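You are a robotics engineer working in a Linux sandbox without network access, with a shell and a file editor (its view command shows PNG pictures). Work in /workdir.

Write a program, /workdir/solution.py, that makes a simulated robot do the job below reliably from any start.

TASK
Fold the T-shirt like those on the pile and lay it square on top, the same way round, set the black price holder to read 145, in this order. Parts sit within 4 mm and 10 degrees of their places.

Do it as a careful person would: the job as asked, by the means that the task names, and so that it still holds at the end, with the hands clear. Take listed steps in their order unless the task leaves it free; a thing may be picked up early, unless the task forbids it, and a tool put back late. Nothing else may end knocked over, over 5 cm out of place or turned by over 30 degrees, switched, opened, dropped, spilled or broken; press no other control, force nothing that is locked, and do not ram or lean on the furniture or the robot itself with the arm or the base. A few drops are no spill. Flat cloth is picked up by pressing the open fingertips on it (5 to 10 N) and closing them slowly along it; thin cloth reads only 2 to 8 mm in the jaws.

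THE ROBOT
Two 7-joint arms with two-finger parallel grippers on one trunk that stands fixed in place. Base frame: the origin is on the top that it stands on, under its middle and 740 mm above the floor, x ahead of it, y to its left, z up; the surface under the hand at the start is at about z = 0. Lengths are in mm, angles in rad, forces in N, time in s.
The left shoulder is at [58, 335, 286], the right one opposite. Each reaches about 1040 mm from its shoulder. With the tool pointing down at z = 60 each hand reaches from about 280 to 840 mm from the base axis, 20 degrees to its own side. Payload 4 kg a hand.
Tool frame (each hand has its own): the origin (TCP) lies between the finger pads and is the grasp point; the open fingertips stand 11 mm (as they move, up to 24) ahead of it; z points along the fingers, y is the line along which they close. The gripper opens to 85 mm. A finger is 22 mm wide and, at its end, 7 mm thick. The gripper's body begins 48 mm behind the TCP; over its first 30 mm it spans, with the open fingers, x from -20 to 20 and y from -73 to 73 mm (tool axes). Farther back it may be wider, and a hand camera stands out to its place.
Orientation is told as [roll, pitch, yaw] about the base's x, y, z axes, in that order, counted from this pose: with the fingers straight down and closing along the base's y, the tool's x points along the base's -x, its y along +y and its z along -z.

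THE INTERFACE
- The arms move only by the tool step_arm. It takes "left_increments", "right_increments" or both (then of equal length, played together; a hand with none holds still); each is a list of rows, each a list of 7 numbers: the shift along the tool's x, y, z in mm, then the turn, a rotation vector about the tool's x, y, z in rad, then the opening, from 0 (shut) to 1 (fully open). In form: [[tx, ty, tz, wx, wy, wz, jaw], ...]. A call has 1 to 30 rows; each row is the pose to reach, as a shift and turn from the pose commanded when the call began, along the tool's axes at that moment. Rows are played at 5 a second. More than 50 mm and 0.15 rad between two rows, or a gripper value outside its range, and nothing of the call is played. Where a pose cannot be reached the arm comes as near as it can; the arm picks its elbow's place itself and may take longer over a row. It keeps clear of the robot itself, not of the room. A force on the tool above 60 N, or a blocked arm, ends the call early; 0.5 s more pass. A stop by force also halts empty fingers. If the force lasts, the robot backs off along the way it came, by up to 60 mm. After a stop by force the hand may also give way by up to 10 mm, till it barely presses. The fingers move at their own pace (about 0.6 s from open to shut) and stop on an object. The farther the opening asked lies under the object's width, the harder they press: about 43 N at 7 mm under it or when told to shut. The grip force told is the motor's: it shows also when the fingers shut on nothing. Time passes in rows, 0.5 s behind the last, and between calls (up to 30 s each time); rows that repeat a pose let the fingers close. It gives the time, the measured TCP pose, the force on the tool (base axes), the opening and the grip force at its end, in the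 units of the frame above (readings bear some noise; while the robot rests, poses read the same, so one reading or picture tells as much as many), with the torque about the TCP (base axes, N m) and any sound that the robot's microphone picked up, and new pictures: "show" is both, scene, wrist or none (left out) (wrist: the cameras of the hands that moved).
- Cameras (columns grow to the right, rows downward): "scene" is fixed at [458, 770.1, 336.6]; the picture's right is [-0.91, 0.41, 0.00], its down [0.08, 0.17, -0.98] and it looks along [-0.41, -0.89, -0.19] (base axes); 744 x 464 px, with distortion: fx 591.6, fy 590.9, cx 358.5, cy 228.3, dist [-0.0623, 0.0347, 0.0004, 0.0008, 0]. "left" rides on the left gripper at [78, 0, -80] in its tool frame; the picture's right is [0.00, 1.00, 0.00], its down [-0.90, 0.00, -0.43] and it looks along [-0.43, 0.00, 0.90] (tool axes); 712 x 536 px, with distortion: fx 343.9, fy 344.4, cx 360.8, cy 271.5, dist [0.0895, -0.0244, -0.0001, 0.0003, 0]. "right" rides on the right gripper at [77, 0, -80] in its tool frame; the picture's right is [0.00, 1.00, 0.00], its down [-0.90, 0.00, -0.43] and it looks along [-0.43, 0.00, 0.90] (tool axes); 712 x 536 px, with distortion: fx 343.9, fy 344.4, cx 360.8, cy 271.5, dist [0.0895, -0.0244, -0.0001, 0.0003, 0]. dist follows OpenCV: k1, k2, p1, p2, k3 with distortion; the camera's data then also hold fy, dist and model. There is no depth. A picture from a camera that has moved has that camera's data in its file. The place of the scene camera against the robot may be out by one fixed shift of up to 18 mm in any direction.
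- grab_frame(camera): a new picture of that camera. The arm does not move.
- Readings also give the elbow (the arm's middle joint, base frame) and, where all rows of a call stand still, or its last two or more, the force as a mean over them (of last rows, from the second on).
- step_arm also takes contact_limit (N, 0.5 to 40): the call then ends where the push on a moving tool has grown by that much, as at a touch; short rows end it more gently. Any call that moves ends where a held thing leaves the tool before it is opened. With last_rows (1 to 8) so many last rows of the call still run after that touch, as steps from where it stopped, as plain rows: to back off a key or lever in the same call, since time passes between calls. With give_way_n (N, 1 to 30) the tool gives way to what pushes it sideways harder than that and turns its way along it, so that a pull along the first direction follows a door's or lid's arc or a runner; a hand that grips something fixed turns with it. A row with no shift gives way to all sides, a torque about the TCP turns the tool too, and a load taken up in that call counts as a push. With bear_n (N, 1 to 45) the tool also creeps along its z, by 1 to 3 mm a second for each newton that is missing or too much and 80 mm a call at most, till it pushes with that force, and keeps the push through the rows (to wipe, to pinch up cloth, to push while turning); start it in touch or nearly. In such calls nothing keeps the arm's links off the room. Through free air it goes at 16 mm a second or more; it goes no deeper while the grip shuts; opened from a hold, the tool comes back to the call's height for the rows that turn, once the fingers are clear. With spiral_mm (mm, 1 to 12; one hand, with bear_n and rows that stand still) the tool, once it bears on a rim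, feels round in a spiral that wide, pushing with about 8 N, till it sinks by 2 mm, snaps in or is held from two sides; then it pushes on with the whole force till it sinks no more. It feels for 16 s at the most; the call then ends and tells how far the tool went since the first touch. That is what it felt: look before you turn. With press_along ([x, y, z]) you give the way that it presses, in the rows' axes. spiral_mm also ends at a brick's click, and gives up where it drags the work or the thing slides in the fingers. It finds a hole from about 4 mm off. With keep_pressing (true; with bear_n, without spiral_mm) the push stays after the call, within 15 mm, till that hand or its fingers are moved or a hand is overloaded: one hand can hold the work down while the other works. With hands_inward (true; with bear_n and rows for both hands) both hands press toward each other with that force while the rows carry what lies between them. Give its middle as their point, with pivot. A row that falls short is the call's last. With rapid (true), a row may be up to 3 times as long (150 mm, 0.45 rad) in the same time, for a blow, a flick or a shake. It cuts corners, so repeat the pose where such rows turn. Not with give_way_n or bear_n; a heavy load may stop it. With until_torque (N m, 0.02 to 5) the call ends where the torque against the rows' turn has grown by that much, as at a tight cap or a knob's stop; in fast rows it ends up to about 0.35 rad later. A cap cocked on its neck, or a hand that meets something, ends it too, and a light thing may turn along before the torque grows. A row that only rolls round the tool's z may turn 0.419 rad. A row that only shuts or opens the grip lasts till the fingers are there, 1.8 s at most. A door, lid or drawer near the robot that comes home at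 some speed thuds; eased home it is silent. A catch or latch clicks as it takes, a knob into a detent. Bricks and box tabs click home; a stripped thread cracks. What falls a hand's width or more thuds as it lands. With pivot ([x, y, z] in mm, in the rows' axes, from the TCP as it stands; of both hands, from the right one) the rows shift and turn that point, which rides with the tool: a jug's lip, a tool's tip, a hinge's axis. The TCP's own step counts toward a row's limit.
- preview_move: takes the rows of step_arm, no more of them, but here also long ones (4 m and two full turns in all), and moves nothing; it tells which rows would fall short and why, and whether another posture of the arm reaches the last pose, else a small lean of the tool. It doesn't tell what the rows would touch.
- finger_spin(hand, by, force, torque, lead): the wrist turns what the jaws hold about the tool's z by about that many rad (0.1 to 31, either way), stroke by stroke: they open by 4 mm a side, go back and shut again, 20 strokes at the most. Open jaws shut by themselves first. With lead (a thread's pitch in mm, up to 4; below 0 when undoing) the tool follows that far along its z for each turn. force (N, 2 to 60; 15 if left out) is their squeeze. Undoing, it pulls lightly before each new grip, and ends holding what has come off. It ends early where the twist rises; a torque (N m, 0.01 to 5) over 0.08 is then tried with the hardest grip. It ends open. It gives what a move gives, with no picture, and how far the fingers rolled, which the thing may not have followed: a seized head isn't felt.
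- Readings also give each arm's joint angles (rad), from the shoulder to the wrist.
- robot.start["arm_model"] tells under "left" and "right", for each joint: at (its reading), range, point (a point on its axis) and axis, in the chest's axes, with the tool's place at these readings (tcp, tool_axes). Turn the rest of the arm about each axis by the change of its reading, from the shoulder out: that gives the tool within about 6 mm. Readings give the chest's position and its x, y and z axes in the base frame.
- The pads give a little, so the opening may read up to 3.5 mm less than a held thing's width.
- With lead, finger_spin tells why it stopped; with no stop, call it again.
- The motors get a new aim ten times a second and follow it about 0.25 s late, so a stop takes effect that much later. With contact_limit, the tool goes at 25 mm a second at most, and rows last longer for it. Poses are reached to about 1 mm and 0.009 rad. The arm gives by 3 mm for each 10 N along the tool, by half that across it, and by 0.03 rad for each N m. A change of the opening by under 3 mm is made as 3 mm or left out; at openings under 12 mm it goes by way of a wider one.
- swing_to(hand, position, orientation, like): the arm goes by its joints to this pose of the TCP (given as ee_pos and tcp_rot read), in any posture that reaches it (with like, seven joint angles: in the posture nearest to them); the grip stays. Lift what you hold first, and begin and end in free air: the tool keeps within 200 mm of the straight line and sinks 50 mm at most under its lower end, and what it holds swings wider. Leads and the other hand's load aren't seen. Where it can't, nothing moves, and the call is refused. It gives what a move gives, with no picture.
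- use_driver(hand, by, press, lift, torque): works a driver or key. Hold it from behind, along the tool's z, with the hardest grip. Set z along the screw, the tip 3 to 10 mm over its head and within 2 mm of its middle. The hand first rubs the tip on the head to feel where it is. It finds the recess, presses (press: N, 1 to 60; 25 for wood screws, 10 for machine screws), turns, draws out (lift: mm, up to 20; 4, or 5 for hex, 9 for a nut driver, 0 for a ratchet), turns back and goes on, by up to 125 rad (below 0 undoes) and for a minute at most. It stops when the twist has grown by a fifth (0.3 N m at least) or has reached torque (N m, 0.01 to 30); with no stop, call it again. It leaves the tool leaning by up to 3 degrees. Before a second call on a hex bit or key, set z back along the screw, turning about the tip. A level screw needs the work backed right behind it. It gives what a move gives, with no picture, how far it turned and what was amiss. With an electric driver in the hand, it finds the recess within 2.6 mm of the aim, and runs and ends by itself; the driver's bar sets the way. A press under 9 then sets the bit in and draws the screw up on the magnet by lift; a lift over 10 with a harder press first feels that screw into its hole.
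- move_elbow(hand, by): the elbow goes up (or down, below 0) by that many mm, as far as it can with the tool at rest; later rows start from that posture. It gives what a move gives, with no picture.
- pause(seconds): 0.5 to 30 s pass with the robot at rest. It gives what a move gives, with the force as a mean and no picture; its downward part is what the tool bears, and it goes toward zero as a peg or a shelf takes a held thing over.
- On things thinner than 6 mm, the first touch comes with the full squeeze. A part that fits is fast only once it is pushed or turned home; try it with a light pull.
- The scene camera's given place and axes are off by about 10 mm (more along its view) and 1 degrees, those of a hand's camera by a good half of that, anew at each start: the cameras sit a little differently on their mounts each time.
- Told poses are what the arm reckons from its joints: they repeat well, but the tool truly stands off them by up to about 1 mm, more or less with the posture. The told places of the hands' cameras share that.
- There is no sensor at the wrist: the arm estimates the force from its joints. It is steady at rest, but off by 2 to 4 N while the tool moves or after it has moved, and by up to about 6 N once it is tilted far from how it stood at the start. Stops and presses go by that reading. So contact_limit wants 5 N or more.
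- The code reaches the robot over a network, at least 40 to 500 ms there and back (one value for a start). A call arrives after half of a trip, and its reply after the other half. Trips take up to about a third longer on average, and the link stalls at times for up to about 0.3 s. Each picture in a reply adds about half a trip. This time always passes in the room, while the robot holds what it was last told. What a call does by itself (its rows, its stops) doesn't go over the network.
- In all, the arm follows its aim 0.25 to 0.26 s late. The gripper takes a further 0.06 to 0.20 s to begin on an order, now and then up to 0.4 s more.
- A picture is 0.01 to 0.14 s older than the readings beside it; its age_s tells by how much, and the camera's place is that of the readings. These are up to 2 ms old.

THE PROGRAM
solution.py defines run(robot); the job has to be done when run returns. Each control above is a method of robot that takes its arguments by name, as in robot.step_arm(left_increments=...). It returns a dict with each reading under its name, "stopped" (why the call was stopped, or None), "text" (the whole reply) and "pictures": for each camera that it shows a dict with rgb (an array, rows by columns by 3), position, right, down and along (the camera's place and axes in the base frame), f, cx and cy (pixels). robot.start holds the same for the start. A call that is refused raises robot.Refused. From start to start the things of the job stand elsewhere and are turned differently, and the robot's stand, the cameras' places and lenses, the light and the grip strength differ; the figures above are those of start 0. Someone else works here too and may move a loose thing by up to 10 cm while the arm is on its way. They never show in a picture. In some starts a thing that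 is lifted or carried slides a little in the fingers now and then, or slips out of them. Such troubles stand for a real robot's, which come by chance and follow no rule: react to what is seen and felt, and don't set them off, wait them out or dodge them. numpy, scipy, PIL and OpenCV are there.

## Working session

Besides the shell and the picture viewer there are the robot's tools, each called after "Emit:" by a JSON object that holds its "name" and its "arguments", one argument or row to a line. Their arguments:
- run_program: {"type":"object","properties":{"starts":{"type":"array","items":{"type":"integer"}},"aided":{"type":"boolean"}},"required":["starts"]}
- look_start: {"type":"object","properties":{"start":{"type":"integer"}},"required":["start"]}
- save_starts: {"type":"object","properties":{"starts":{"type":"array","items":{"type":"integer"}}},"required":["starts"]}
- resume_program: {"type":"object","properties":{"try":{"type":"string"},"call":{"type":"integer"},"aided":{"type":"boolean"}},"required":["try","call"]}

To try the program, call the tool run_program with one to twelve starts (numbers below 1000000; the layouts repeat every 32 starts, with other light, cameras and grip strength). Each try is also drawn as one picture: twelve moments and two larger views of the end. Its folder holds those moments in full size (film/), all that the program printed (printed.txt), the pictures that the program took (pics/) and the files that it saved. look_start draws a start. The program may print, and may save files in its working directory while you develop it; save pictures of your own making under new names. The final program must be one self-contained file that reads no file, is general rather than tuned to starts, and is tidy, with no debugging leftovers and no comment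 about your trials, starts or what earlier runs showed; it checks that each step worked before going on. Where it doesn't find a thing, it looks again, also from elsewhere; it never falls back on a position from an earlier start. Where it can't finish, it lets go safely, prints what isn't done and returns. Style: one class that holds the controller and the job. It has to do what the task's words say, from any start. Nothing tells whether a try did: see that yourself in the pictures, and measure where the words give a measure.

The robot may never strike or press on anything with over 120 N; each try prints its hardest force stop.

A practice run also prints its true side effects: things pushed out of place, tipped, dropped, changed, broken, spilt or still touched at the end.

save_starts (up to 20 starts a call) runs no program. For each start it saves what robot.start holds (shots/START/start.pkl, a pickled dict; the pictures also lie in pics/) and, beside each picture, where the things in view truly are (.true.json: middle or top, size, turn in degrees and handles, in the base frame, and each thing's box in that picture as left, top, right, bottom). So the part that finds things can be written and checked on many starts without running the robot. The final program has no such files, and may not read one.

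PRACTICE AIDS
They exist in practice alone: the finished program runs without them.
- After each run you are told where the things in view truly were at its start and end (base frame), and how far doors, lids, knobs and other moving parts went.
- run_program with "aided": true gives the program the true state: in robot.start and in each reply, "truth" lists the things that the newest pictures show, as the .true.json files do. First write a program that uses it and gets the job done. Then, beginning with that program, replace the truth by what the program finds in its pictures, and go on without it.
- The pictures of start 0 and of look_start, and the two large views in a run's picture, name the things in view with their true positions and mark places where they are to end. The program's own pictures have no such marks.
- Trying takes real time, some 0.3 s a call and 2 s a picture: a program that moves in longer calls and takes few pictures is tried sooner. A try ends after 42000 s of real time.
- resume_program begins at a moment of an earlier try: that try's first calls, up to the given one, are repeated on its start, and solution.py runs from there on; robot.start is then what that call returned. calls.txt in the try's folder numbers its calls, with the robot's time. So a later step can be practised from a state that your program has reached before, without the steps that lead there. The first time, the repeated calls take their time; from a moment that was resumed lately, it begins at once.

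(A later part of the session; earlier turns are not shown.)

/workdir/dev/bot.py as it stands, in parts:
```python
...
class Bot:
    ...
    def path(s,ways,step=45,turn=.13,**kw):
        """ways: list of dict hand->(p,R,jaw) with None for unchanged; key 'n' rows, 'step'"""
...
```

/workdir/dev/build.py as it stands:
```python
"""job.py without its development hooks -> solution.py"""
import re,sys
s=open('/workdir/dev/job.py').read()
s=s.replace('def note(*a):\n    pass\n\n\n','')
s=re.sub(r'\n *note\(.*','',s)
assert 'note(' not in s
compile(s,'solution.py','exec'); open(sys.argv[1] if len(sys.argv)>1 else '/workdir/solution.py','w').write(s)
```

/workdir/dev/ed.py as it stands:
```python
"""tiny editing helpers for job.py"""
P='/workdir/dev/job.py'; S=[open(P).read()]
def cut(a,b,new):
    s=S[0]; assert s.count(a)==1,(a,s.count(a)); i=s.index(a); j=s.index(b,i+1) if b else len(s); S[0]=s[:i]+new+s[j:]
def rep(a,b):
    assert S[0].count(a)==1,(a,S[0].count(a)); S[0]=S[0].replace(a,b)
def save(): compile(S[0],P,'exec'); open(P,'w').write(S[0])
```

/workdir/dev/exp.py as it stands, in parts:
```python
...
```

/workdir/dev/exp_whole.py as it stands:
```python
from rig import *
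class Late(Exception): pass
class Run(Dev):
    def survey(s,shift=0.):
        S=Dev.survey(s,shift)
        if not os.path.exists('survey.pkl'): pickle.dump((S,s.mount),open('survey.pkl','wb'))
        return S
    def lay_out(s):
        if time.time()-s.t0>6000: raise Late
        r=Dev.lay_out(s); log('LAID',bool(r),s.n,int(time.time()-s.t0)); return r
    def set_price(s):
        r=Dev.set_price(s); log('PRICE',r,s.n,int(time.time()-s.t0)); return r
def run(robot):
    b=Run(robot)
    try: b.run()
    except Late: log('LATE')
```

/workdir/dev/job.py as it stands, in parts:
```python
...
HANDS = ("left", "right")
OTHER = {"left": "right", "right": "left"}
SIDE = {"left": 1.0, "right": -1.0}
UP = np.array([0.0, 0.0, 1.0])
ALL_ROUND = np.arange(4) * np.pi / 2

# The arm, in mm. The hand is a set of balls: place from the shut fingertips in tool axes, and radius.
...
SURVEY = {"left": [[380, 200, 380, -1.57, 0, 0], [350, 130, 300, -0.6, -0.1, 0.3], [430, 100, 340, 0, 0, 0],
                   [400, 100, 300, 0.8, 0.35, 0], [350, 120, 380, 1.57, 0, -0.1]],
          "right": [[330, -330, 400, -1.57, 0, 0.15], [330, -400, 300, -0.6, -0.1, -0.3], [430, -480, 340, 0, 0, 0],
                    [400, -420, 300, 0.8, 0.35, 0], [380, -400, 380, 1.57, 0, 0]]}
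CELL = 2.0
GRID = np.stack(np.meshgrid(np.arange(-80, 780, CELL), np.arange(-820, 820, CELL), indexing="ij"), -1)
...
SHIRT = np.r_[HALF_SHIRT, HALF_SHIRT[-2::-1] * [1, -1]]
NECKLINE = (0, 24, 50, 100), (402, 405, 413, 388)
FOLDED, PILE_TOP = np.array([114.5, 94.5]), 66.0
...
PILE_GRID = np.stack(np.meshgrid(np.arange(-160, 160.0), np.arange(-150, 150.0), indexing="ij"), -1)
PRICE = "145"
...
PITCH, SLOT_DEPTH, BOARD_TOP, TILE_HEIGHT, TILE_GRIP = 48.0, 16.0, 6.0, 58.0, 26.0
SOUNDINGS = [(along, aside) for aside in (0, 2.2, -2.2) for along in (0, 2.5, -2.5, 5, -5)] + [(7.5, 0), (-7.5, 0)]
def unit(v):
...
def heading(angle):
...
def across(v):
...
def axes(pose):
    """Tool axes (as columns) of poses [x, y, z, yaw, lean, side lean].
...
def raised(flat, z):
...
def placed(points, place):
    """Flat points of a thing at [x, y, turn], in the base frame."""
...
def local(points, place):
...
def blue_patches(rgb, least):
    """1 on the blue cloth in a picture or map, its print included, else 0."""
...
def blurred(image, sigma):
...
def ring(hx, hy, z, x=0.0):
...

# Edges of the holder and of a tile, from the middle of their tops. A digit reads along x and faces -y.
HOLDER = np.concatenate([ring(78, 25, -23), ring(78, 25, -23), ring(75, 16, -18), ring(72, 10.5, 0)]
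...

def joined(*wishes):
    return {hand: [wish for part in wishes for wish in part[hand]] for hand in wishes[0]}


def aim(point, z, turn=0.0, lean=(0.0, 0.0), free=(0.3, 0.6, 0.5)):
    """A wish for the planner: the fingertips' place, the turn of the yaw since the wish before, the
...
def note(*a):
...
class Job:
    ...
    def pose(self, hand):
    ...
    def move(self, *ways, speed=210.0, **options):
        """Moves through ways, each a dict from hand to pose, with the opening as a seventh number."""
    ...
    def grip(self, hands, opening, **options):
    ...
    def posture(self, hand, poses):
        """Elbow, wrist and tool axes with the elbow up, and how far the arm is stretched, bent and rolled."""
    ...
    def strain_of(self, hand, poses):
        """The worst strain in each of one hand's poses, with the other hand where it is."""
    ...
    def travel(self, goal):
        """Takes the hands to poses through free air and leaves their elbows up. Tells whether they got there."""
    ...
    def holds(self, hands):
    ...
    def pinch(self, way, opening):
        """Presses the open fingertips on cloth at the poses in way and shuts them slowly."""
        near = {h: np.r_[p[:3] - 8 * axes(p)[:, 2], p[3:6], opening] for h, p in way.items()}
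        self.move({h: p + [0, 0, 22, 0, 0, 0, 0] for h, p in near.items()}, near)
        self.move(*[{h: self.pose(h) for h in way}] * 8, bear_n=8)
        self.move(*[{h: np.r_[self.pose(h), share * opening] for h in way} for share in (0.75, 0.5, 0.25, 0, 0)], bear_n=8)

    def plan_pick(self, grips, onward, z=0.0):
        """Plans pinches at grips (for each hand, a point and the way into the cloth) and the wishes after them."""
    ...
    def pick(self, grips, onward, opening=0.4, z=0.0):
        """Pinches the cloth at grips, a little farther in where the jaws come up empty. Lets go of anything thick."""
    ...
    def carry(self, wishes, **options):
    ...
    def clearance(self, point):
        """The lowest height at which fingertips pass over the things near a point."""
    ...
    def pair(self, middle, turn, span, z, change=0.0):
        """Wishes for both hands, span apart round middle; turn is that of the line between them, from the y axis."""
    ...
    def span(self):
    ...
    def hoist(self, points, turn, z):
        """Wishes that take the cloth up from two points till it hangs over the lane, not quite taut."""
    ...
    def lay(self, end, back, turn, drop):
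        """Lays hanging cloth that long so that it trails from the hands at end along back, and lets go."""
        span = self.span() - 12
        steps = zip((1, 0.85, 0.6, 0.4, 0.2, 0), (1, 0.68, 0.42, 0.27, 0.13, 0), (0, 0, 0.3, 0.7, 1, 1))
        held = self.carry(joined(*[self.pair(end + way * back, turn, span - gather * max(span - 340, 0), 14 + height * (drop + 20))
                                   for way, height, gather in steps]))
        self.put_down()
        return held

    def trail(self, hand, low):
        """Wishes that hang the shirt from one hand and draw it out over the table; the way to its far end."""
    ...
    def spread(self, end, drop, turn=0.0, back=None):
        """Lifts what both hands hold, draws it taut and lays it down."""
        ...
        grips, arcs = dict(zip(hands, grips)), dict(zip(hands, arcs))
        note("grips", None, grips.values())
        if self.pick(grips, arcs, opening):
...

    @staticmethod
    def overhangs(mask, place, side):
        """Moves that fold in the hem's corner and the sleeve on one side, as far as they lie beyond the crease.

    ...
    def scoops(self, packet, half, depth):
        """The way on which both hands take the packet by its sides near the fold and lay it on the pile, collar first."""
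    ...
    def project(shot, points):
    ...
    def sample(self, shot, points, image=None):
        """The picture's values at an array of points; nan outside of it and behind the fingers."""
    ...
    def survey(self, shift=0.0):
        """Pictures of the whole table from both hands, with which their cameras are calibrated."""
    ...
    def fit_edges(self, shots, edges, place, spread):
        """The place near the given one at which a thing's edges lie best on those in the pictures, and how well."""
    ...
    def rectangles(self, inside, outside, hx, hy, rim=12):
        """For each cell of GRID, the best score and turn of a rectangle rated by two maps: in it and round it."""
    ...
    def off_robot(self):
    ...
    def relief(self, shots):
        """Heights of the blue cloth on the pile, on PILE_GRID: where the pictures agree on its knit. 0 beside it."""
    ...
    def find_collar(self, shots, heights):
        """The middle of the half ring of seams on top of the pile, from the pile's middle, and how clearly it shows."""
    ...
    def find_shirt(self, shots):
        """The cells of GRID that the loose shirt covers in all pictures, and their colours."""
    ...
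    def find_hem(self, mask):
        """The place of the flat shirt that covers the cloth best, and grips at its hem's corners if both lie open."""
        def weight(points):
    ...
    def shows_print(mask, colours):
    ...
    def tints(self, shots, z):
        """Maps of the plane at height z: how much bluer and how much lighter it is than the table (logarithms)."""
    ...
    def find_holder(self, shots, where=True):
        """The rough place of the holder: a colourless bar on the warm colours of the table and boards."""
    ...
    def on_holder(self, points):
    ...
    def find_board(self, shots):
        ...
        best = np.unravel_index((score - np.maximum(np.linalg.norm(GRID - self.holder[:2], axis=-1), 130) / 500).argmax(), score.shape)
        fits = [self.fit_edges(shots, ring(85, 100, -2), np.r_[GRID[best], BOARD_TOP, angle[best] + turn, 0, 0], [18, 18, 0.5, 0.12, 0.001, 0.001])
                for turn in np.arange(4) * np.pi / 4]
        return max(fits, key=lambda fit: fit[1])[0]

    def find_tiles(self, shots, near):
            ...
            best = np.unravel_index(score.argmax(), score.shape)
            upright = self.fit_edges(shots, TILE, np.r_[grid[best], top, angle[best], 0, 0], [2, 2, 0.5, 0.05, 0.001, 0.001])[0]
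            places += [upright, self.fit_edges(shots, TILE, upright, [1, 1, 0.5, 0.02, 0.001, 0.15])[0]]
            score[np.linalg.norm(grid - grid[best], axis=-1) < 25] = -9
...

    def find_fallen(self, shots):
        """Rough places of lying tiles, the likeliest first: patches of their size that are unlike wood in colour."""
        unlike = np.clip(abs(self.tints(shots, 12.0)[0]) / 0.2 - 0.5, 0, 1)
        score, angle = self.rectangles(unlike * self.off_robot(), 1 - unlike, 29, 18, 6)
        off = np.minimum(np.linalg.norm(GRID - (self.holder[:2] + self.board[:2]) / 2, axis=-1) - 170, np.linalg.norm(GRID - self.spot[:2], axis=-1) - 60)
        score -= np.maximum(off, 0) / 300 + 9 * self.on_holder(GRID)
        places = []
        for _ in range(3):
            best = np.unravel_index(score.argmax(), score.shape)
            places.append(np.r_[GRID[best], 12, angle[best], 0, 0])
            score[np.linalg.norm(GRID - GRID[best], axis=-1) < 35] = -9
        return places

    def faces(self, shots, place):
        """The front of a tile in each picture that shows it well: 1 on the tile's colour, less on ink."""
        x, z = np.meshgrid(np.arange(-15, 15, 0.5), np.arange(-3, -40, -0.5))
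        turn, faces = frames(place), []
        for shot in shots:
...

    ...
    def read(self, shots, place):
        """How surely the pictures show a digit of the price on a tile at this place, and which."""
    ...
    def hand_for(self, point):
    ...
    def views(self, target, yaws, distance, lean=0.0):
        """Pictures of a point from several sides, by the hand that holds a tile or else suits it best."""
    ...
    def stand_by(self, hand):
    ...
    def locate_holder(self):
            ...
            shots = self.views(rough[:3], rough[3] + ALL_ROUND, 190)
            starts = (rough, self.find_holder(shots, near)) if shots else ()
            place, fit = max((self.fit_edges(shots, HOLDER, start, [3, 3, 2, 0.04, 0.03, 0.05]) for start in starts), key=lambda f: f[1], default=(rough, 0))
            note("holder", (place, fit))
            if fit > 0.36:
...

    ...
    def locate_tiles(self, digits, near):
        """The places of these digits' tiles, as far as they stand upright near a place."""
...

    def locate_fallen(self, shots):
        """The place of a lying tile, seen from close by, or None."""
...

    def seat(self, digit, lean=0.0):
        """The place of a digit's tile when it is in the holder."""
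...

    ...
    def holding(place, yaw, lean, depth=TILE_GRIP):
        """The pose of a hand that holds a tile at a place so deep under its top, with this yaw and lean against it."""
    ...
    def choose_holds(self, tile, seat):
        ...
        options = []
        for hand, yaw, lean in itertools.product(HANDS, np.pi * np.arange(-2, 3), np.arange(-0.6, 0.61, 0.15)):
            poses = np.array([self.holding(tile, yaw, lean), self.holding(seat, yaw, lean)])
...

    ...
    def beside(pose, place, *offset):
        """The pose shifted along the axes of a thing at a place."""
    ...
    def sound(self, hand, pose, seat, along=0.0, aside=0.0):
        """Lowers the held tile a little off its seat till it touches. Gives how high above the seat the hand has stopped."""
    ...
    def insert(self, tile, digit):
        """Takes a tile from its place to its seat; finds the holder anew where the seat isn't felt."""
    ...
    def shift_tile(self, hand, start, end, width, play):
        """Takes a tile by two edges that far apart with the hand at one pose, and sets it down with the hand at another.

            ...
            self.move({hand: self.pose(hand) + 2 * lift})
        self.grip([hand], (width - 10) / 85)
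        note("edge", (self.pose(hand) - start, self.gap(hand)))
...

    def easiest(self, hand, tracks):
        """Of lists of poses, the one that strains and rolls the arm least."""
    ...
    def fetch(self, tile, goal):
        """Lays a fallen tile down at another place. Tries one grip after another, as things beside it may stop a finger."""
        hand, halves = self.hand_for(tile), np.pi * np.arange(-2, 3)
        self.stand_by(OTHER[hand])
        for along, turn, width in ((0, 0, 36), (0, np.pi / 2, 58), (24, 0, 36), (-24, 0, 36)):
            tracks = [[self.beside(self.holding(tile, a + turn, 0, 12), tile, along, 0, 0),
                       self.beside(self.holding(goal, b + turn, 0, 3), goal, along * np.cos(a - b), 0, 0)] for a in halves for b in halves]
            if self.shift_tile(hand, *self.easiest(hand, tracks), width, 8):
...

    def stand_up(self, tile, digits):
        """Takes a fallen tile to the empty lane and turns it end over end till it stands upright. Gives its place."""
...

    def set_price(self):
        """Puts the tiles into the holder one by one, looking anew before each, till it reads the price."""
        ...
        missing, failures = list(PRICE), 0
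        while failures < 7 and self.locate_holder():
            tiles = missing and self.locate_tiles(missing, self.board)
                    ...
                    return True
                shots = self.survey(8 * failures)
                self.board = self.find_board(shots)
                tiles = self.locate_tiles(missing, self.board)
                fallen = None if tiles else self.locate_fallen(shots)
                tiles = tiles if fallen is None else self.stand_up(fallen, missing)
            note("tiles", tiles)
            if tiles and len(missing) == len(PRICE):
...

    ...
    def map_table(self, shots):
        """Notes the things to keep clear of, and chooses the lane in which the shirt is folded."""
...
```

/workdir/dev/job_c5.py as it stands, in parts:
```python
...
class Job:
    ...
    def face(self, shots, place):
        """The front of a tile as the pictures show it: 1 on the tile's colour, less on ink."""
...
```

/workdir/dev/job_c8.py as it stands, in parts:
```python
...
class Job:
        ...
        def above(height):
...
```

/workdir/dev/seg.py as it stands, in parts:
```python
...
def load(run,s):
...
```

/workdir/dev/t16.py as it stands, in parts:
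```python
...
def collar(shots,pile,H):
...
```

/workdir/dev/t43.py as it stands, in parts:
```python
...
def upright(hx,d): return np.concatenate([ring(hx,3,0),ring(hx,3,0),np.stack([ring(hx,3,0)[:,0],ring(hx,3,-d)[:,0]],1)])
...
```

```bash
cd /workdir/dev && cp job.py job_c10.py && cat > /tmp/e.py <<'E'
import sys; sys.path.insert(0,'/workdir/dev')
from ed import *
cut('# Edges of the holder and of a tile','def joined','''def upright(hx, depth):
    """The edges of a tile that stands on an edge: those of its top, counted twice, and its corners down to a depth."""
    return np.concatenate([ring(hx, 3, 0), ring(hx, 3, 0), np.stack([ring(hx, 3, 0)[:, 0], ring(hx, 3, -depth)[:, 0]], 1)])


# Edges of the holder and of a tile, from the middle of their tops. A digit reads along x and faces -y.
HOLDER = np.concatenate([ring(78, 25, -23), ring(78, 25, -23), ring(75, 16, -18), ring(72, 10.5, 0)]
                        + [ring(19.6, 4.2, 0, x) for x in (-PITCH, 0, PITCH)])
TILE = upright(18, 38)


''')
rep('''            upright = self.fit_edges(shots, TILE, np.r_[grid[best], top, angle[best], 0, 0], [2, 2, 0.5, 0.05, 0.001, 0.001])[0]
            places += [upright, self.fit_edges(shots, TILE, upright, [1, 1, 0.5, 0.02, 0.001, 0.15])[0]]''',
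'''            plumb = self.fit_edges(shots, TILE, np.r_[grid[best], top, angle[best], 0, 0], [2, 2, 0.5, 0.05, 0.001, 0.001])[0]
            places += [plumb, self.fit_edges(shots, TILE, plumb, [1, 1, 0.5, 0.02, 0.001, 0.15])[0]]''')
cut('    def find_fallen','    def faces','''    def find_fallen(self, shots):
        """Rough places of dropped tiles, the likeliest first: patches of their size that are unlike wood in colour."""
        unlike = np.clip(abs(self.tints(shots, 12.0)[0]) / 0.2 - 0.5, 0, 1)
        wide, thin = (np.array(self.rectangles(unlike * self.off_robot(), 1 - unlike, 29, half, 6)) for half in (18, 6))
        score, angle = np.where(wide[0] > thin[0], wide, thin)
        way, off = (self.holder[:2] + self.board[:2]) / 2 - self.spot[:2], GRID - self.spot[:2]
        share = np.clip(off @ way / (way @ way), 0, 1)
        astray = np.linalg.norm(off - share[..., None] * way, axis=-1) - 60 - 110 * share
        score -= np.maximum(astray, 0) / 300 + 9 * self.on_holder(GRID)
        places = []
        for _ in range(4):
            best = np.unravel_index(score.argmax(), score.shape)
            places.append(np.r_[GRID[best], 12, angle[best], 0, 0])
            score[np.linalg.norm(GRID - GRID[best], axis=-1) < 35] = -9
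        return places

''')
cut('    def locate_fallen','    def seat','')
rep('''    @staticmethod
    def bar(''','''    def best_fit(self, shots, edges, places, spread):
        """The best of the fits from several first places."""
        fits = [self.fit_edges(shots, edges, place, spread) for place in places if shots]
        return max(fits, key=lambda fit: fit[1], default=(places[0], 0))

    @staticmethod
    def bar(''')
rep('''        fits = [self.fit_edges(shots, ring(85, 100, -2), np.r_[GRID[best], BOARD_TOP, angle[best] + turn, 0, 0], [18, 18, 0.5, 0.12, 0.001, 0.001])
                for turn in np.arange(4) * np.pi / 4]
        return max(fits, key=lambda fit: fit[1])[0]''','''        places = [np.r_[GRID[best], BOARD_TOP, angle[best] + turn, 0, 0] for turn in ALL_ROUND / 2]
        return self.best_fit(shots, ring(85, 100, -2), places, [18, 18, 0.5, 0.12, 0.001, 0.001])[0]''')
cut('            starts = (rough, self.find_holder','            note("holder"','''            places = [rough, self.find_holder(shots, near)] if shots else [rough]
            place, fit = self.best_fit(shots, HOLDER, places, [3, 3, 2, 0.04, 0.03, 0.05])
''')
rep('self.grip([hand], (width - 10) / 85)','self.grip([hand], max(width - 10, 0) / 85)')
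rep('Takes a tile by two edges that far apart','Takes a tile by two sides that far apart')
rep('''        hand, halves = self.hand_for(tile), np.pi * np.arange(-2, 3)
''','''        hand = self.hand_for(tile)
''')
rep('for a in halves for b in halves]','\n                      for a in HALF_TURNS for b in HALF_TURNS]')
rep(', 0, 0)] \n',', 0, 0)]\n')
rep('ALL_ROUND = np.arange(4) * np.pi / 2\n','ALL_ROUND, HALF_TURNS = np.arange(4) * np.pi / 2, np.arange(-2, 3) * np.pi\n')
rep('itertools.product(HANDS, np.pi * np.arange(-2, 3), np','itertools.product(HANDS, HALF_TURNS, np')
rep('''    def set_price(self):''','''    def lay_flat(self, tile):
        """Takes a tile that rests on its long edge to the lane and sets it down aslant, so that it settles on a face."""
        hand = self.hand_for(tile)
        self.stand_by(OTHER[hand])
        goals = [np.r_[self.spot + 31 * UP, tile[3] + turn, 0, 0.6] for turn in ALL_ROUND - np.pi]
        tracks = [[self.holding(place, yaw, 0, 20) for place in (tile, goal)] for yaw in HALF_TURNS for goal in goals]
        self.shift_tile(hand, *self.easiest(hand, tracks), 6, 24)

    def recover(self, shots, digits):
        """Looks for a dropped tile and brings it a step nearer to standing upright. Gives its place once it stands."""
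        roughs = self.find_fallen(shots)
        for rough in roughs:
            close = self.views(rough[:3], rough[3] + ALL_ROUND, 190)
            places = [rough + [0, 0, 20 * abs(pitch), 0, pitch, 0] for pitch in (0, -0.3, 0.3, -0.7, 0.7)]
            tile, fit = self.best_fit(close, ring(29, 18, 0), places, [4, 4, 4, 0.1, 0.15, 0.15])
            note("fallen", (rough, tile, fit), close)
            if fit > 0.57 and not self.on_holder(tile):
                return self.stand_up(tile, digits)
            places = [rough + [0, 0, 27, turn, 0, 0] for turn in ALL_ROUND / 2]
            tile, fit = self.best_fit(close, upright(29, 26), places, [7, 7, 3, 0.3, 0.01, 0.01])
            note("onedge", (tile, fit))
            if fit > 0.57 and not self.on_holder(tile):
                self.lay_flat(tile)
                return {}
        return next(filter(None, (self.locate_tiles(digits, rough * [1, 1, 0, 1, 0, 0]) for rough in roughs[:2])), {})

    def set_price(self):''')
cut('                tiles = self.locate_tiles(missing, self.board)\n                fallen','            note("tiles"','''                tiles = self.locate_tiles(missing, self.board) or self.recover(shots, missing)
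''')
rep('while failures < 7','while failures < 9')
rep('self.survey(8 * failures)','self.survey(6 * failures)')
save()
E
python3 /tmp/e.py && awk 'length($0)>130 {print NR": "$0}' job.py
```

```text
18:                        [78, 28, -115, 24], [78, -28, -115, 24], [0, 44, -88, 24], [0, -44, -88, 24], [0, 28, -48, 17], [0, -28, -48, 17],
118:     outlines = cv2.findContours(cv2.morphologyEx(mask.astype(np.uint8), cv2.MORPH_OPEN, np.ones((3, 3))), cv2.RETR_EXTERNAL, cv2.CHAIN_APPROX_NONE)[0]
334:                 steps = np.array([np.linalg.solve(slope @ slope.T + damping * np.eye(len(x)), slope @ r[0]) for damping in (0, 10, 100, 1e3, 1e4)])
376:         routes += [[{h: above[h] if way[h] is there[h] else way[h] for h in HANDS} for way in route] + [there] for route in routes]
384:         return all(np.linalg.norm(self.pose(h)[:3] - there[h][:3]) + 100 * abs(axes(self.pose(h)) - axes(there[h])).max() < 10 for h in goal)
400:         wishes = {h: [aim(point, z + 80), aim(point, z, free=(0.05, 0.6, 0.05)), *onward[h]] for h, (point, inward) in grips.items()}
444:             self.carry({h: [aim([x, self.lane + SIDE[h] * (120 * len(holding) - 120)], z) for x, z in ((400, self.pose(h)[2]), (330, 110))] for h in holding})
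449:         return max([0] + [box[5] + 30 for box in self.boxes.values() if box[5] < 200 and (abs(local(point, np.array(box[:3]))) - box[3:5]).max() < 28])
465:         return joined(first, *[self.pair(middle + (1 - share) * ((left + right) / 2 - middle), turn - (1 - share) * change, span, height * z, change / 3)
477:         held = self.carry(joined(*[self.pair(end + way * back, turn, span - gather * max(span - 340, 0), 14 + height * (drop + 20))
485:         return [aim([400, self.lane], 400), aim(start, 590), aim(start + 0.15 * (end - start), 0.6 * 590 + 0.4 * low), aim(end, low)], unit(start - end)
491:         grip = max(grips, key=lambda g: np.linalg.norm(g[0] - middle) - self.clearance(g[0]) - 3 * self.plan_pick({"right": g}, {"right": []})[1])
519:         return self.pick(grips, self.hoist({h: np.r_[g[0], 0] for h, g in grips.items()}, turn, drop + 45)) and self.spread(end, drop, turn, back)
570:             if steps.count("hem") > 3 or steps[-2:] == [None, None] or not corners and (steps[-1] is None or steps[-2:] == ["apex", "apex"]):
599:             self.carry({h: [aim(self.pose(h)[:2] + 20 * way, self.pose(h)[2] + 80, lean=-0.4 * way)] for h, (_, way) in grips.items()})
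671:         return (packet, half) if abs(half - FOLDED).max() < 20 and fill > 0.9 and excess < 20 and self.shows_print(mask, colours) else None
686:                 way = np.array([np.r_[placed([ahead, side * (half[1] - depth)] + reach * heading(inward), place), z, place[2] + yaw, tilt * heading(inward - yaw)]
707:                 self.move({h: np.r_[(under[h] + deeper * (under[h] - beside[h]))[:2], level[h], under[h][3:]] for h in thin}, speed=60)
804:         hidden = (v > 335) & (abs(u - shot["cx"]) > 100) if shot.get("open", True) else v > np.where(abs(u - shot["cx"]) < 75, 295, 372)
864:             self.travel({h: np.r_[pose[0] + shift, pose[1], pose[2] + shift, pose[3:], not self.holds([h])] for h, pose in zip(SURVEY, poses)})
891:                 u, v = across(unit(self.project(shot, place[:3] + (points + along) @ turn.T) - self.project(shot, place[:3] + points @ turn.T))).T
896:                 step = np.sqrt(np.maximum(np.nan_to_num([(self.sample(shot, where, image) * way).sum(-1) for shot, image, way in views]), 0))
920:                            + cv2.filter2D(outside.astype(np.float32), -1, self.bar(a, hx + 4 + rim, hy + 4 + rim, CELL, hole=[hx + 4, hy + 4]))
962:             images.append(np.dstack([np.tanh((blurred(grey, 0.7) - blurred(grey, 2.5)) / 0.02), blue_patches(shot["rgb"], 20000)]))
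966:             scores.append(np.where(((blue > 0.5).sum(0) > 1) & ~(blue < 0.5).any(0), blurred(knit.sum(0) ** 2 - (knit ** 2).sum(0), 4), -99))
978:         score = (cv2.filter2D(seams.real, -1, arc.real) + cv2.filter2D(seams.imag, -1, arc.imag)) * (PILE_GRID[..., 0] > 60) / abs(arc).sum()
994:         misses = [*(abs(points).max(0) - FOLDED - 20), *(2 * abs(half - FOLDED) - 23), abs(local(points, place)[:, 1]).max() - half[1] - 14.5,
1003:         wood = np.median(tint[(GRID[:, 0, 0] > 130) & (GRID[:, 0, 0] < 500)][tint[(GRID[:, 0, 0] > 130) & (GRID[:, 0, 0] < 500)] > 0])
1025:         self.travel({h: np.array([x, self.lane + y * SIDE[h], z, SIDE[h] * np.pi / 2, -0.12, 0, 1]) for h, (x, y, z) in spots.items()})
1049:         scores = np.array([cv2.filter2D(coarse, -1, weight(local(cells, np.array([0, 0, a])) + [200, 0]), borderType=cv2.BORDER_CONSTANT) for a in angles])
1072:         outline, wanted = np.array([x[abs(y - v) < 2].max(initial=0) for v in np.arange(-112, 113, 2)]), np.interp(abs(ys), *NECKLINE)
1127:         outline = np.concatenate([np.linspace(a, b, 6) for a, b in zip(SHIRT, SHIRT[1:])] + [[[x, y] for x in (380, 420) for y in (-235, 235)]])
1163:         best = np.unravel_index((score - np.maximum(np.linalg.norm(GRID - self.holder[:2], axis=-1), 130) / 500).argmax(), score.shape)
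1168:         """Places of standing tiles, both upright and leaning: outlines at the height of their tops that all pictures show alike."""
1171:         slopes = np.array([np.gradient(blurred(np.log(self.sample(shot, raised(grid, top)) + 12), 0.8), axis=(0, 1)) for shot in shots])
1178:                 total += weight * np.minimum(*(cv2.filter2D(step, -1, self.bar(way + np.pi / 2, hy, hx, 1.0, side)) for side in (y, -y)))
1305:             options.append((self.strain_of(hand, poses).max() + 20 * abs(lean) + abs(roll).max() + 50 * (hand != self.hand_for(tile)), hand, yaw, lean))
1312:         readings = {digit: max(self.read(shots, self.seat(digit, lean)) for lean in np.linspace(-0.24, 0.24, 9)) for digit in PRICE}
1337:         self.move({hand: self.beside(now, seat, 0, 0, clear - height)}, {hand: self.beside(pose, seat, along, aside, clear)}, speed=60)
1353:             seated = any(self.holds([hand]) and 10 < rim - self.sound(hand, pose, seat, *offset) < SLOT_DEPTH + 5 for offset in SOUNDINGS)
1403:         return min(np.array(tracks), key=lambda poses: self.strain_of(hand, poses).max() + abs(self.posture(hand, poses)[5]).max())
1421:         start, end = self.easiest(hand, [[np.r_[self.spot, ahead + off, lean, 0] for lean in (0.96, 0.96 - np.pi / 2)] for off in (1.9, -1.9)])
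1427:             if not self.shift_tile(hand, *(pose + np.r_[z * UP + axes(pose) @ offset, 0, 0, 0] for pose, z in zip((start, end), heights)), 36, 36):
```

```bash
cd /workdir/dev && cp job.py job_c11.py && cat > /tmp/e.py <<'E'
import sys; sys.path.insert(0,'/workdir/dev')
import ed
from ed import *
L=ed.S[0].split('\n')
def ln(n,new,count=1):
    ind=' '*(len(L[n-1])-len(L[n-1].lstrip()))
    L[n-1]='\n'.join(ind+l for l in new.strip('\n').split('\n'))
    for k in range(1,count): L[n-1+k]=None
ln(17,'''HAND_BALLS = np.array([[0, 0, -275, 46], [0, 0, -215, 46], [0, 0, -160, 46], [0, 0, -115, 40], [78, 28, -115, 24],
                       [78, -28, -115, 24], [0, 44, -88, 24], [0, -44, -88, 24], [0, 28, -48, 17], [0, -28, -48, 17],''',2)
ln(118,'''opened = cv2.morphologyEx(mask.astype(np.uint8), cv2.MORPH_OPEN, np.ones((3, 3)))
outlines = cv2.findContours(opened, cv2.RETR_EXTERNAL, cv2.CHAIN_APPROX_NONE)[0]''')
ln(334,'''steps = np.array([np.linalg.solve(slope @ slope.T + damping * np.eye(len(x)), slope @ r[0])
                  for damping in (0, 10, 100, 1e3, 1e4)])''')
ln(376,'''routes += [[{h: above[h] if way[h] is there[h] else way[h] for h in HANDS} for way in route] + [there]
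           for route in routes]''')
ln(384,'''return all(np.linalg.norm(self.pose(h)[:3] - there[h][:3]) + 100 * abs(axes(self.pose(h)) - axes(there[h])).max() < 10
           for h in goal)''')
ln(400,'''wishes = {h: [aim(point, z + 80), aim(point, z, free=(0.05, 0.6, 0.05)), *onward[h]] for h, (point, _) in grips.items()}''')
ln(444,'''ys = {h: self.lane + SIDE[h] * 120 * (len(holding) - 1) for h in holding}
self.carry({h: [aim([400, y], self.pose(h)[2]), aim([330, y], 110)] for h, y in ys.items()})''')
ln(449,'''near = [box for box in self.boxes.values() if (abs(local(point, np.array(box[:3]))) - box[3:5]).max() < 28]
return max((box[5] + 30 for box in near if box[5] < 200), default=0)''')
ln(465,'''return joined(first, *[self.pair(middle + rest * ((left + right) / 2 - middle), turn - rest * change, span, height * z,
                                 change / 3) for rest, height in ((2 / 3, 0.6), (1 / 3, 0.9), (0, 1))])''',2)
ln(477,'''held = self.carry(joined(*[self.pair(end + way * back, turn, span - gather * slack, 14 + height * (drop + 20))''')
ln(485,'''wishes = [aim([400, self.lane], 400), aim(start, 590), aim(start + 0.15 * (end - start), 354 + 0.4 * low), aim(end, low)]
return wishes, unit(start - end)''')
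ln(491,'''grip = max(grips, key=lambda g: np.linalg.norm(g[0] - middle) - self.clearance(g[0])
           - 3 * self.plan_pick({"right": g}, {"right": []})[1])''')
ln(519,'''onward = self.hoist({h: np.r_[point, 0] for h, (point, _) in grips.items()}, turn, drop + 45)
return self.pick(grips, onward) and self.spread(end, drop, turn, back)''')
ln(570,'''tangled = not corners and (steps[-1] is None or steps[-2:] == ["apex", "apex"])
if tangled or steps.count("hem") > 3 or steps[-2:] == [None, None]:''')
ln(599,'''self.carry({h: [aim(self.pose(h)[:2] + 20 * way, self.pose(h)[2] + 80, lean=-0.4 * way)]
            for h, (_, way) in grips.items()})''')
ln(671,'''neat = abs(half - FOLDED).max() < 20 and fill > 0.9 and excess < 20 and self.shows_print(mask, colours)
return (packet, half) if neat else None''')
ln(686,'''way = np.array([np.r_[placed([ahead, side * (half[1] - depth)] + reach * heading(inward), place), z,
                      place[2] + yaw, tilt * heading(inward - yaw)] for place, ahead, reach, z in stations])''',2)
ln(707,'''self.move({h: np.r_[(under[h] + deeper * (under[h] - beside[h]))[:2], level[h], under[h][3:]] for h in thin},
          speed=60)''')
ln(804,'''aside = abs(u - shot["cx"])
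hidden = (v > 335) & (aside > 100) if shot["open"] else v > np.where(aside < 75, 295, 372)''')
ln(864,'''self.travel({h: np.r_[np.add(pose, [shift, 0, shift, 0, 0, 0]), not self.holds([h])] for h, pose in zip(SURVEY, poses)})''')
ln(891,'''ends = [self.project(shot, place[:3] + end @ turn.T) for end in (points, points + along)]
u, v = across(unit(ends[1] - ends[0])).T''')
ln(896,'''step = np.nan_to_num([(self.sample(shot, where, image) * way).sum(-1) for shot, image, way in views])
step = np.sqrt(np.maximum(step, 0))''')
ln(919,'''inside, outside, hole = inside.astype(np.float32), outside.astype(np.float32), np.array([hx, hy]) + 4
scores = np.array([cv2.filter2D(inside, -1, self.bar(a, hx - 4, hy - 4, CELL))
                   + cv2.filter2D(outside, -1, self.bar(a, *(hole + rim), CELL, hole=list(hole))) for a in angles])''',3)
ln(962,'''knit = np.tanh((blurred(grey, 0.7) - blurred(grey, 2.5)) / 0.02)
images.append(np.dstack([knit, blue_patches(shot["rgb"], 20000)]))''')
ln(966,'''cloth = ((blue > 0.5).sum(0) > 1) & ~(blue < 0.5).any(0)
scores.append(np.where(cloth, blurred(knit.sum(0) ** 2 - (knit ** 2).sum(0), 4), -99))''')
ln(978,'''score = (cv2.filter2D(seams.real, -1, arc.real) + cv2.filter2D(seams.imag, -1, arc.imag)) / abs(arc).sum()
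score *= PILE_GRID[..., 0] > 60''')
ln(994,'''misses = [*(abs(points).max(0) - FOLDED - 20), *(2 * abs(half - FOLDED) - 23),
          abs(local(points, place)[:, 1]).max() - half[1] - 14.5, 100 * (0.92 - fill), 8 - low, high - 52,
          abs(collar[0] - 115) - 22, abs(collar[1]) - 20, 100 * (0.2 - clear)]''',2)
ln(1003,'''middle = tint[(GRID[:, 0, 0] > 130) & (GRID[:, 0, 0] < 500)]
wood = np.median(middle[middle > 0])''')
ln(1025,'''self.travel({h: np.r_[x, self.lane + y * SIDE[h], z, SIDE[h] * np.pi / 2, -0.12, 0, 1] for h, (x, y, z) in spots.items()})''')
ln(1049,'''kernels = [weight(local(cells, np.array([0, 0, a])) + [200, 0]) for a in angles]
scores = np.array([cv2.filter2D(coarse, -1, kernel, borderType=cv2.BORDER_CONSTANT) for kernel in kernels])''')
ln(1072,'''outline = np.array([x[abs(y - v) < 2].max(initial=0) for v in np.arange(-112, 113, 2)])
wanted = np.interp(abs(ys), *NECKLINE)''')
ln(1127,'''sleeves = list(itertools.product((380, 420), (-235, 235)))
outline = np.concatenate([np.linspace(a, b, 6) for a, b in zip(SHIRT, SHIRT[1:])] + [sleeves])''')
ln(1163,'''score -= np.maximum(np.linalg.norm(GRID - self.holder[:2], axis=-1), 130) / 500
best = np.unravel_index(score.argmax(), score.shape)''')
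ln(1168,'''"""Places of standing tiles, upright and leaning: outlines at the height of their tops that all pictures show alike."""''')
ln(1171,'''slopes = np.array([np.gradient(blurred(np.log(self.sample(shot, raised(grid, top)) + 12), 0.8), axis=(0, 1))
                   for shot in shots])''')
ln(1178,'''sides = [cv2.filter2D(step, -1, self.bar(way + np.pi / 2, hy, hx, 1.0, side)) for side in (y, -y)]
total += weight * np.minimum(*sides)''')
ln(1305,'''cost = self.strain_of(hand, poses).max() + 20 * abs(lean) + abs(roll).max() + 50 * (hand != self.hand_for(tile))
options.append((cost, hand, yaw, lean))''')
ln(1312,'''leans = np.linspace(-0.24, 0.24, 9)
readings = {digit: max(self.read(shots, self.seat(digit, lean)) for lean in leans) for digit in PRICE}''')
ln(1337,'''self.move({hand: self.beside(now, seat, 0, 0, clear - height)}, {hand: self.beside(pose, seat, along, aside, clear)},
          speed=60)''')
ln(1353,'''seated = any(self.holds([hand]) and 10 < rim - self.sound(hand, pose, seat, *offset) < SLOT_DEPTH + 5
             for offset in SOUNDINGS)''')
ln(1403,'''return min(np.array(tracks), key=lambda way: self.strain_of(hand, way).max() + abs(self.posture(hand, way)[5]).max())''')
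ln(1421,'''rolls = [[np.r_[self.spot, ahead + off, lean, 0] for lean in (0.96, 0.96 - np.pi / 2)] for off in (1.9, -1.9)]
start, end = self.easiest(hand, rolls)''')
ln(1427,'''poses = [pose + np.r_[z * UP + axes(pose) @ offset, 0, 0, 0] for pose, z in zip((start, end), heights)]
if not self.shift_tile(hand, *poses, 36, 36):''')
ed.S[0]='\n'.join(l for l in L if l is not None)
rep('''        span = self.span() - 12
''','''        span = self.span() - 12
        slack = max(span - 340, 0)
''')
save()
E
python3 /tmp/e.py && awk 'length($0)>130 {print NR": "$0}' job.py; diff job_c11.py job.py | grep -c '^[<>]'; diff job_c11.py job.py | grep -A7 "^46[0-9]\|^68[0-9]\|^9[12][0-9]\|^99[0-9]\|^17" | cut -c1-150 | head -60
```

```text
879:             self.travel({h: np.r_[np.add(pose, [shift, 0, shift, 0, 0, 0]), not self.holds([h])] for h, pose in zip(SURVEY, poses)})
132
17,18c17,18
< HAND_BALLS = np.array([[0, 0, -275, 46], [0, 0, -215, 46], [0, 0, -160, 46], [0, 0, -115, 40],
<                        [78, 28, -115, 24], [78, -28, -115, 24], [0, 44, -88, 24], [0, -44, -88, 24], [0, 28, -48, 17], [0, -28, -48, 17],
---
> HAND_BALLS = np.array([[0, 0, -275, 46], [0, 0, -215, 46], [0, 0, -160, 46], [0, 0, -115, 40], [78, 28, -115, 24],
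>                        [78, -28, -115, 24], [0, 44, -88, 24], [0, -44, -88, 24], [0, 28, -48, 17], [0, -28, -48, 17],
118c118,119
<     outlines = cv2.findContours(cv2.morphologyEx(mask.astype(np.uint8), cv2.MORPH_OPEN, np.ones((3, 3))), cv2.RETR_EXTERNAL, cv2.CHAIN_APPROX_NONE)[
--
465,466c471,472
<         return joined(first, *[self.pair(middle + (1 - share) * ((left + right) / 2 - middle), turn - (1 - share) * change, span, height * z, change
<                                for share, height in ((1 / 3, 0.6), (2 / 3, 0.9), (1, 1))])
---
>         return joined(first, *[self.pair(middle + rest * ((left + right) / 2 - middle), turn - rest * change, span, height * z,
>                                          change / 3) for rest, height in ((2 / 3, 0.6), (1 / 3, 0.9), (0, 1))])
475a482
>         slack = max(span - 340, 0)
--
686,687c699,700
<                 way = np.array([np.r_[placed([ahead, side * (half[1] - depth)] + reach * heading(inward), place), z, place[2] + yaw, tilt * heading(
<                                 for place, ahead, reach, z in stations])
---
>                 way = np.array([np.r_[placed([ahead, side * (half[1] - depth)] + reach * heading(inward), place), z,
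>                                       place[2] + yaw, tilt * heading(inward - yaw)] for place, ahead, reach, z in stations])
707c720,721
<                 self.move({h: np.r_[(under[h] + deeper * (under[h] - beside[h]))[:2], level[h], under[h][3:]] for h in thin}, speed=60)
--
919,921c936,938
<         scores = np.array([cv2.filter2D(inside.astype(np.float32), -1, self.bar(a, hx - 4, hy - 4, CELL))
<                            + cv2.filter2D(outside.astype(np.float32), -1, self.bar(a, hx + 4 + rim, hy + 4 + rim, CELL, hole=[hx + 4, hy + 4]))
<                            for a in angles])
---
>         inside, outside, hole = inside.astype(np.float32), outside.astype(np.float32), np.array([hx, hy]) + 4
>         scores = np.array([cv2.filter2D(inside, -1, self.bar(a, hx - 4, hy - 4, CELL))
>                            + cv2.filter2D(outside, -1, self.bar(a, *(hole + rim), CELL, hole=list(hole))) for a in angles])
--
994,995c1014,1016
<         misses = [*(abs(points).max(0) - FOLDED - 20), *(2 * abs(half - FOLDED) - 23), abs(local(points, place)[:, 1]).max() - half[1] - 14.5,
<                   100 * (0.92 - fill), 8 - low, high - 52, abs(collar[0] - 115) - 22, abs(collar[1]) - 20, 100 * (0.2 - clear)]
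---
>         misses = [*(abs(points).max(0) - FOLDED - 20), *(2 * abs(half - FOLDED) - 23),
>                   abs(local(points, place)[:, 1]).max() - half[1] - 14.5, 100 * (0.92 - fill), 8 - low, high - 52,
>                   abs(collar[0] - 115) - 22, abs(collar[1]) - 20, 100 * (0.2 - clear)]
1003c1024,1025
```

```bash
cd /workdir/dev && cat > /tmp/e.py <<'E'
import sys; sys.path.insert(0,'/workdir/dev')
from ed import *
rep('''            self.travel({h: np.r_[np.add(pose, [shift, 0, shift, 0, 0, 0]), not self.holds([h])] for h, pose in zip(SURVEY, poses)})
''','''            poses = np.add(poses, [shift, 0, shift, 0, 0, 0])
            self.travel({h: np.r_[pose, not self.holds([h])] for h, pose in zip(SURVEY, poses)})
''')
save()
E
python3 /tmp/e.py; cp exp.py exp_drop.py; sed 's/>6000/>7000/' exp_whole.py > exp.py; cat > t44.py <<'E'
# old and new versions must agree offline
from rig import *
import job_c10 as old
S,mount=pickle.load(open('../runs/048_start200/survey.pkl','rb')); A=pickle.load(open('../runs/048_start200/after1.pkl','rb'))
class R: pass
r=R(); r.start=pickle.load(open('/workdir/shots/1/start.pkl','rb')); job.note=old.note; out=[]
for M in (old,job):
    b=M.Job(r); b.map_table(S); m=b.find_shirt(S)[0]; o=[b.pile,b.holder,b.board,[b.lane,b.edge,m.sum()],b.find_hem(m)[0]]
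    b.pile=A[1]; H=b.relief(A[0]); o+=[[H.sum(),*b.find_collar(A[0],H)[0]]]
    w=b.hoist({'left':np.array([300,-100,0]),'right':np.array([350,-350,0])},0.,400); o+=[np.ravel(list(w.values())),np.ravel(b.trail('left',200)[0]),[b.clearance(b.pile[:2]),b.clearance(np.array([300,-250]))]]
    o+=[np.ravel([list(x.values()) for x in b.scoops(np.array([330,-230,3.1]),FOLDED,27)])]
    out.append(np.concatenate(o))
print(abs(out[0]-out[1]).max())
E
python3 t44.py; python3 build.py /tmp/sol.py
```

```text
5.684341886080802e-14
```

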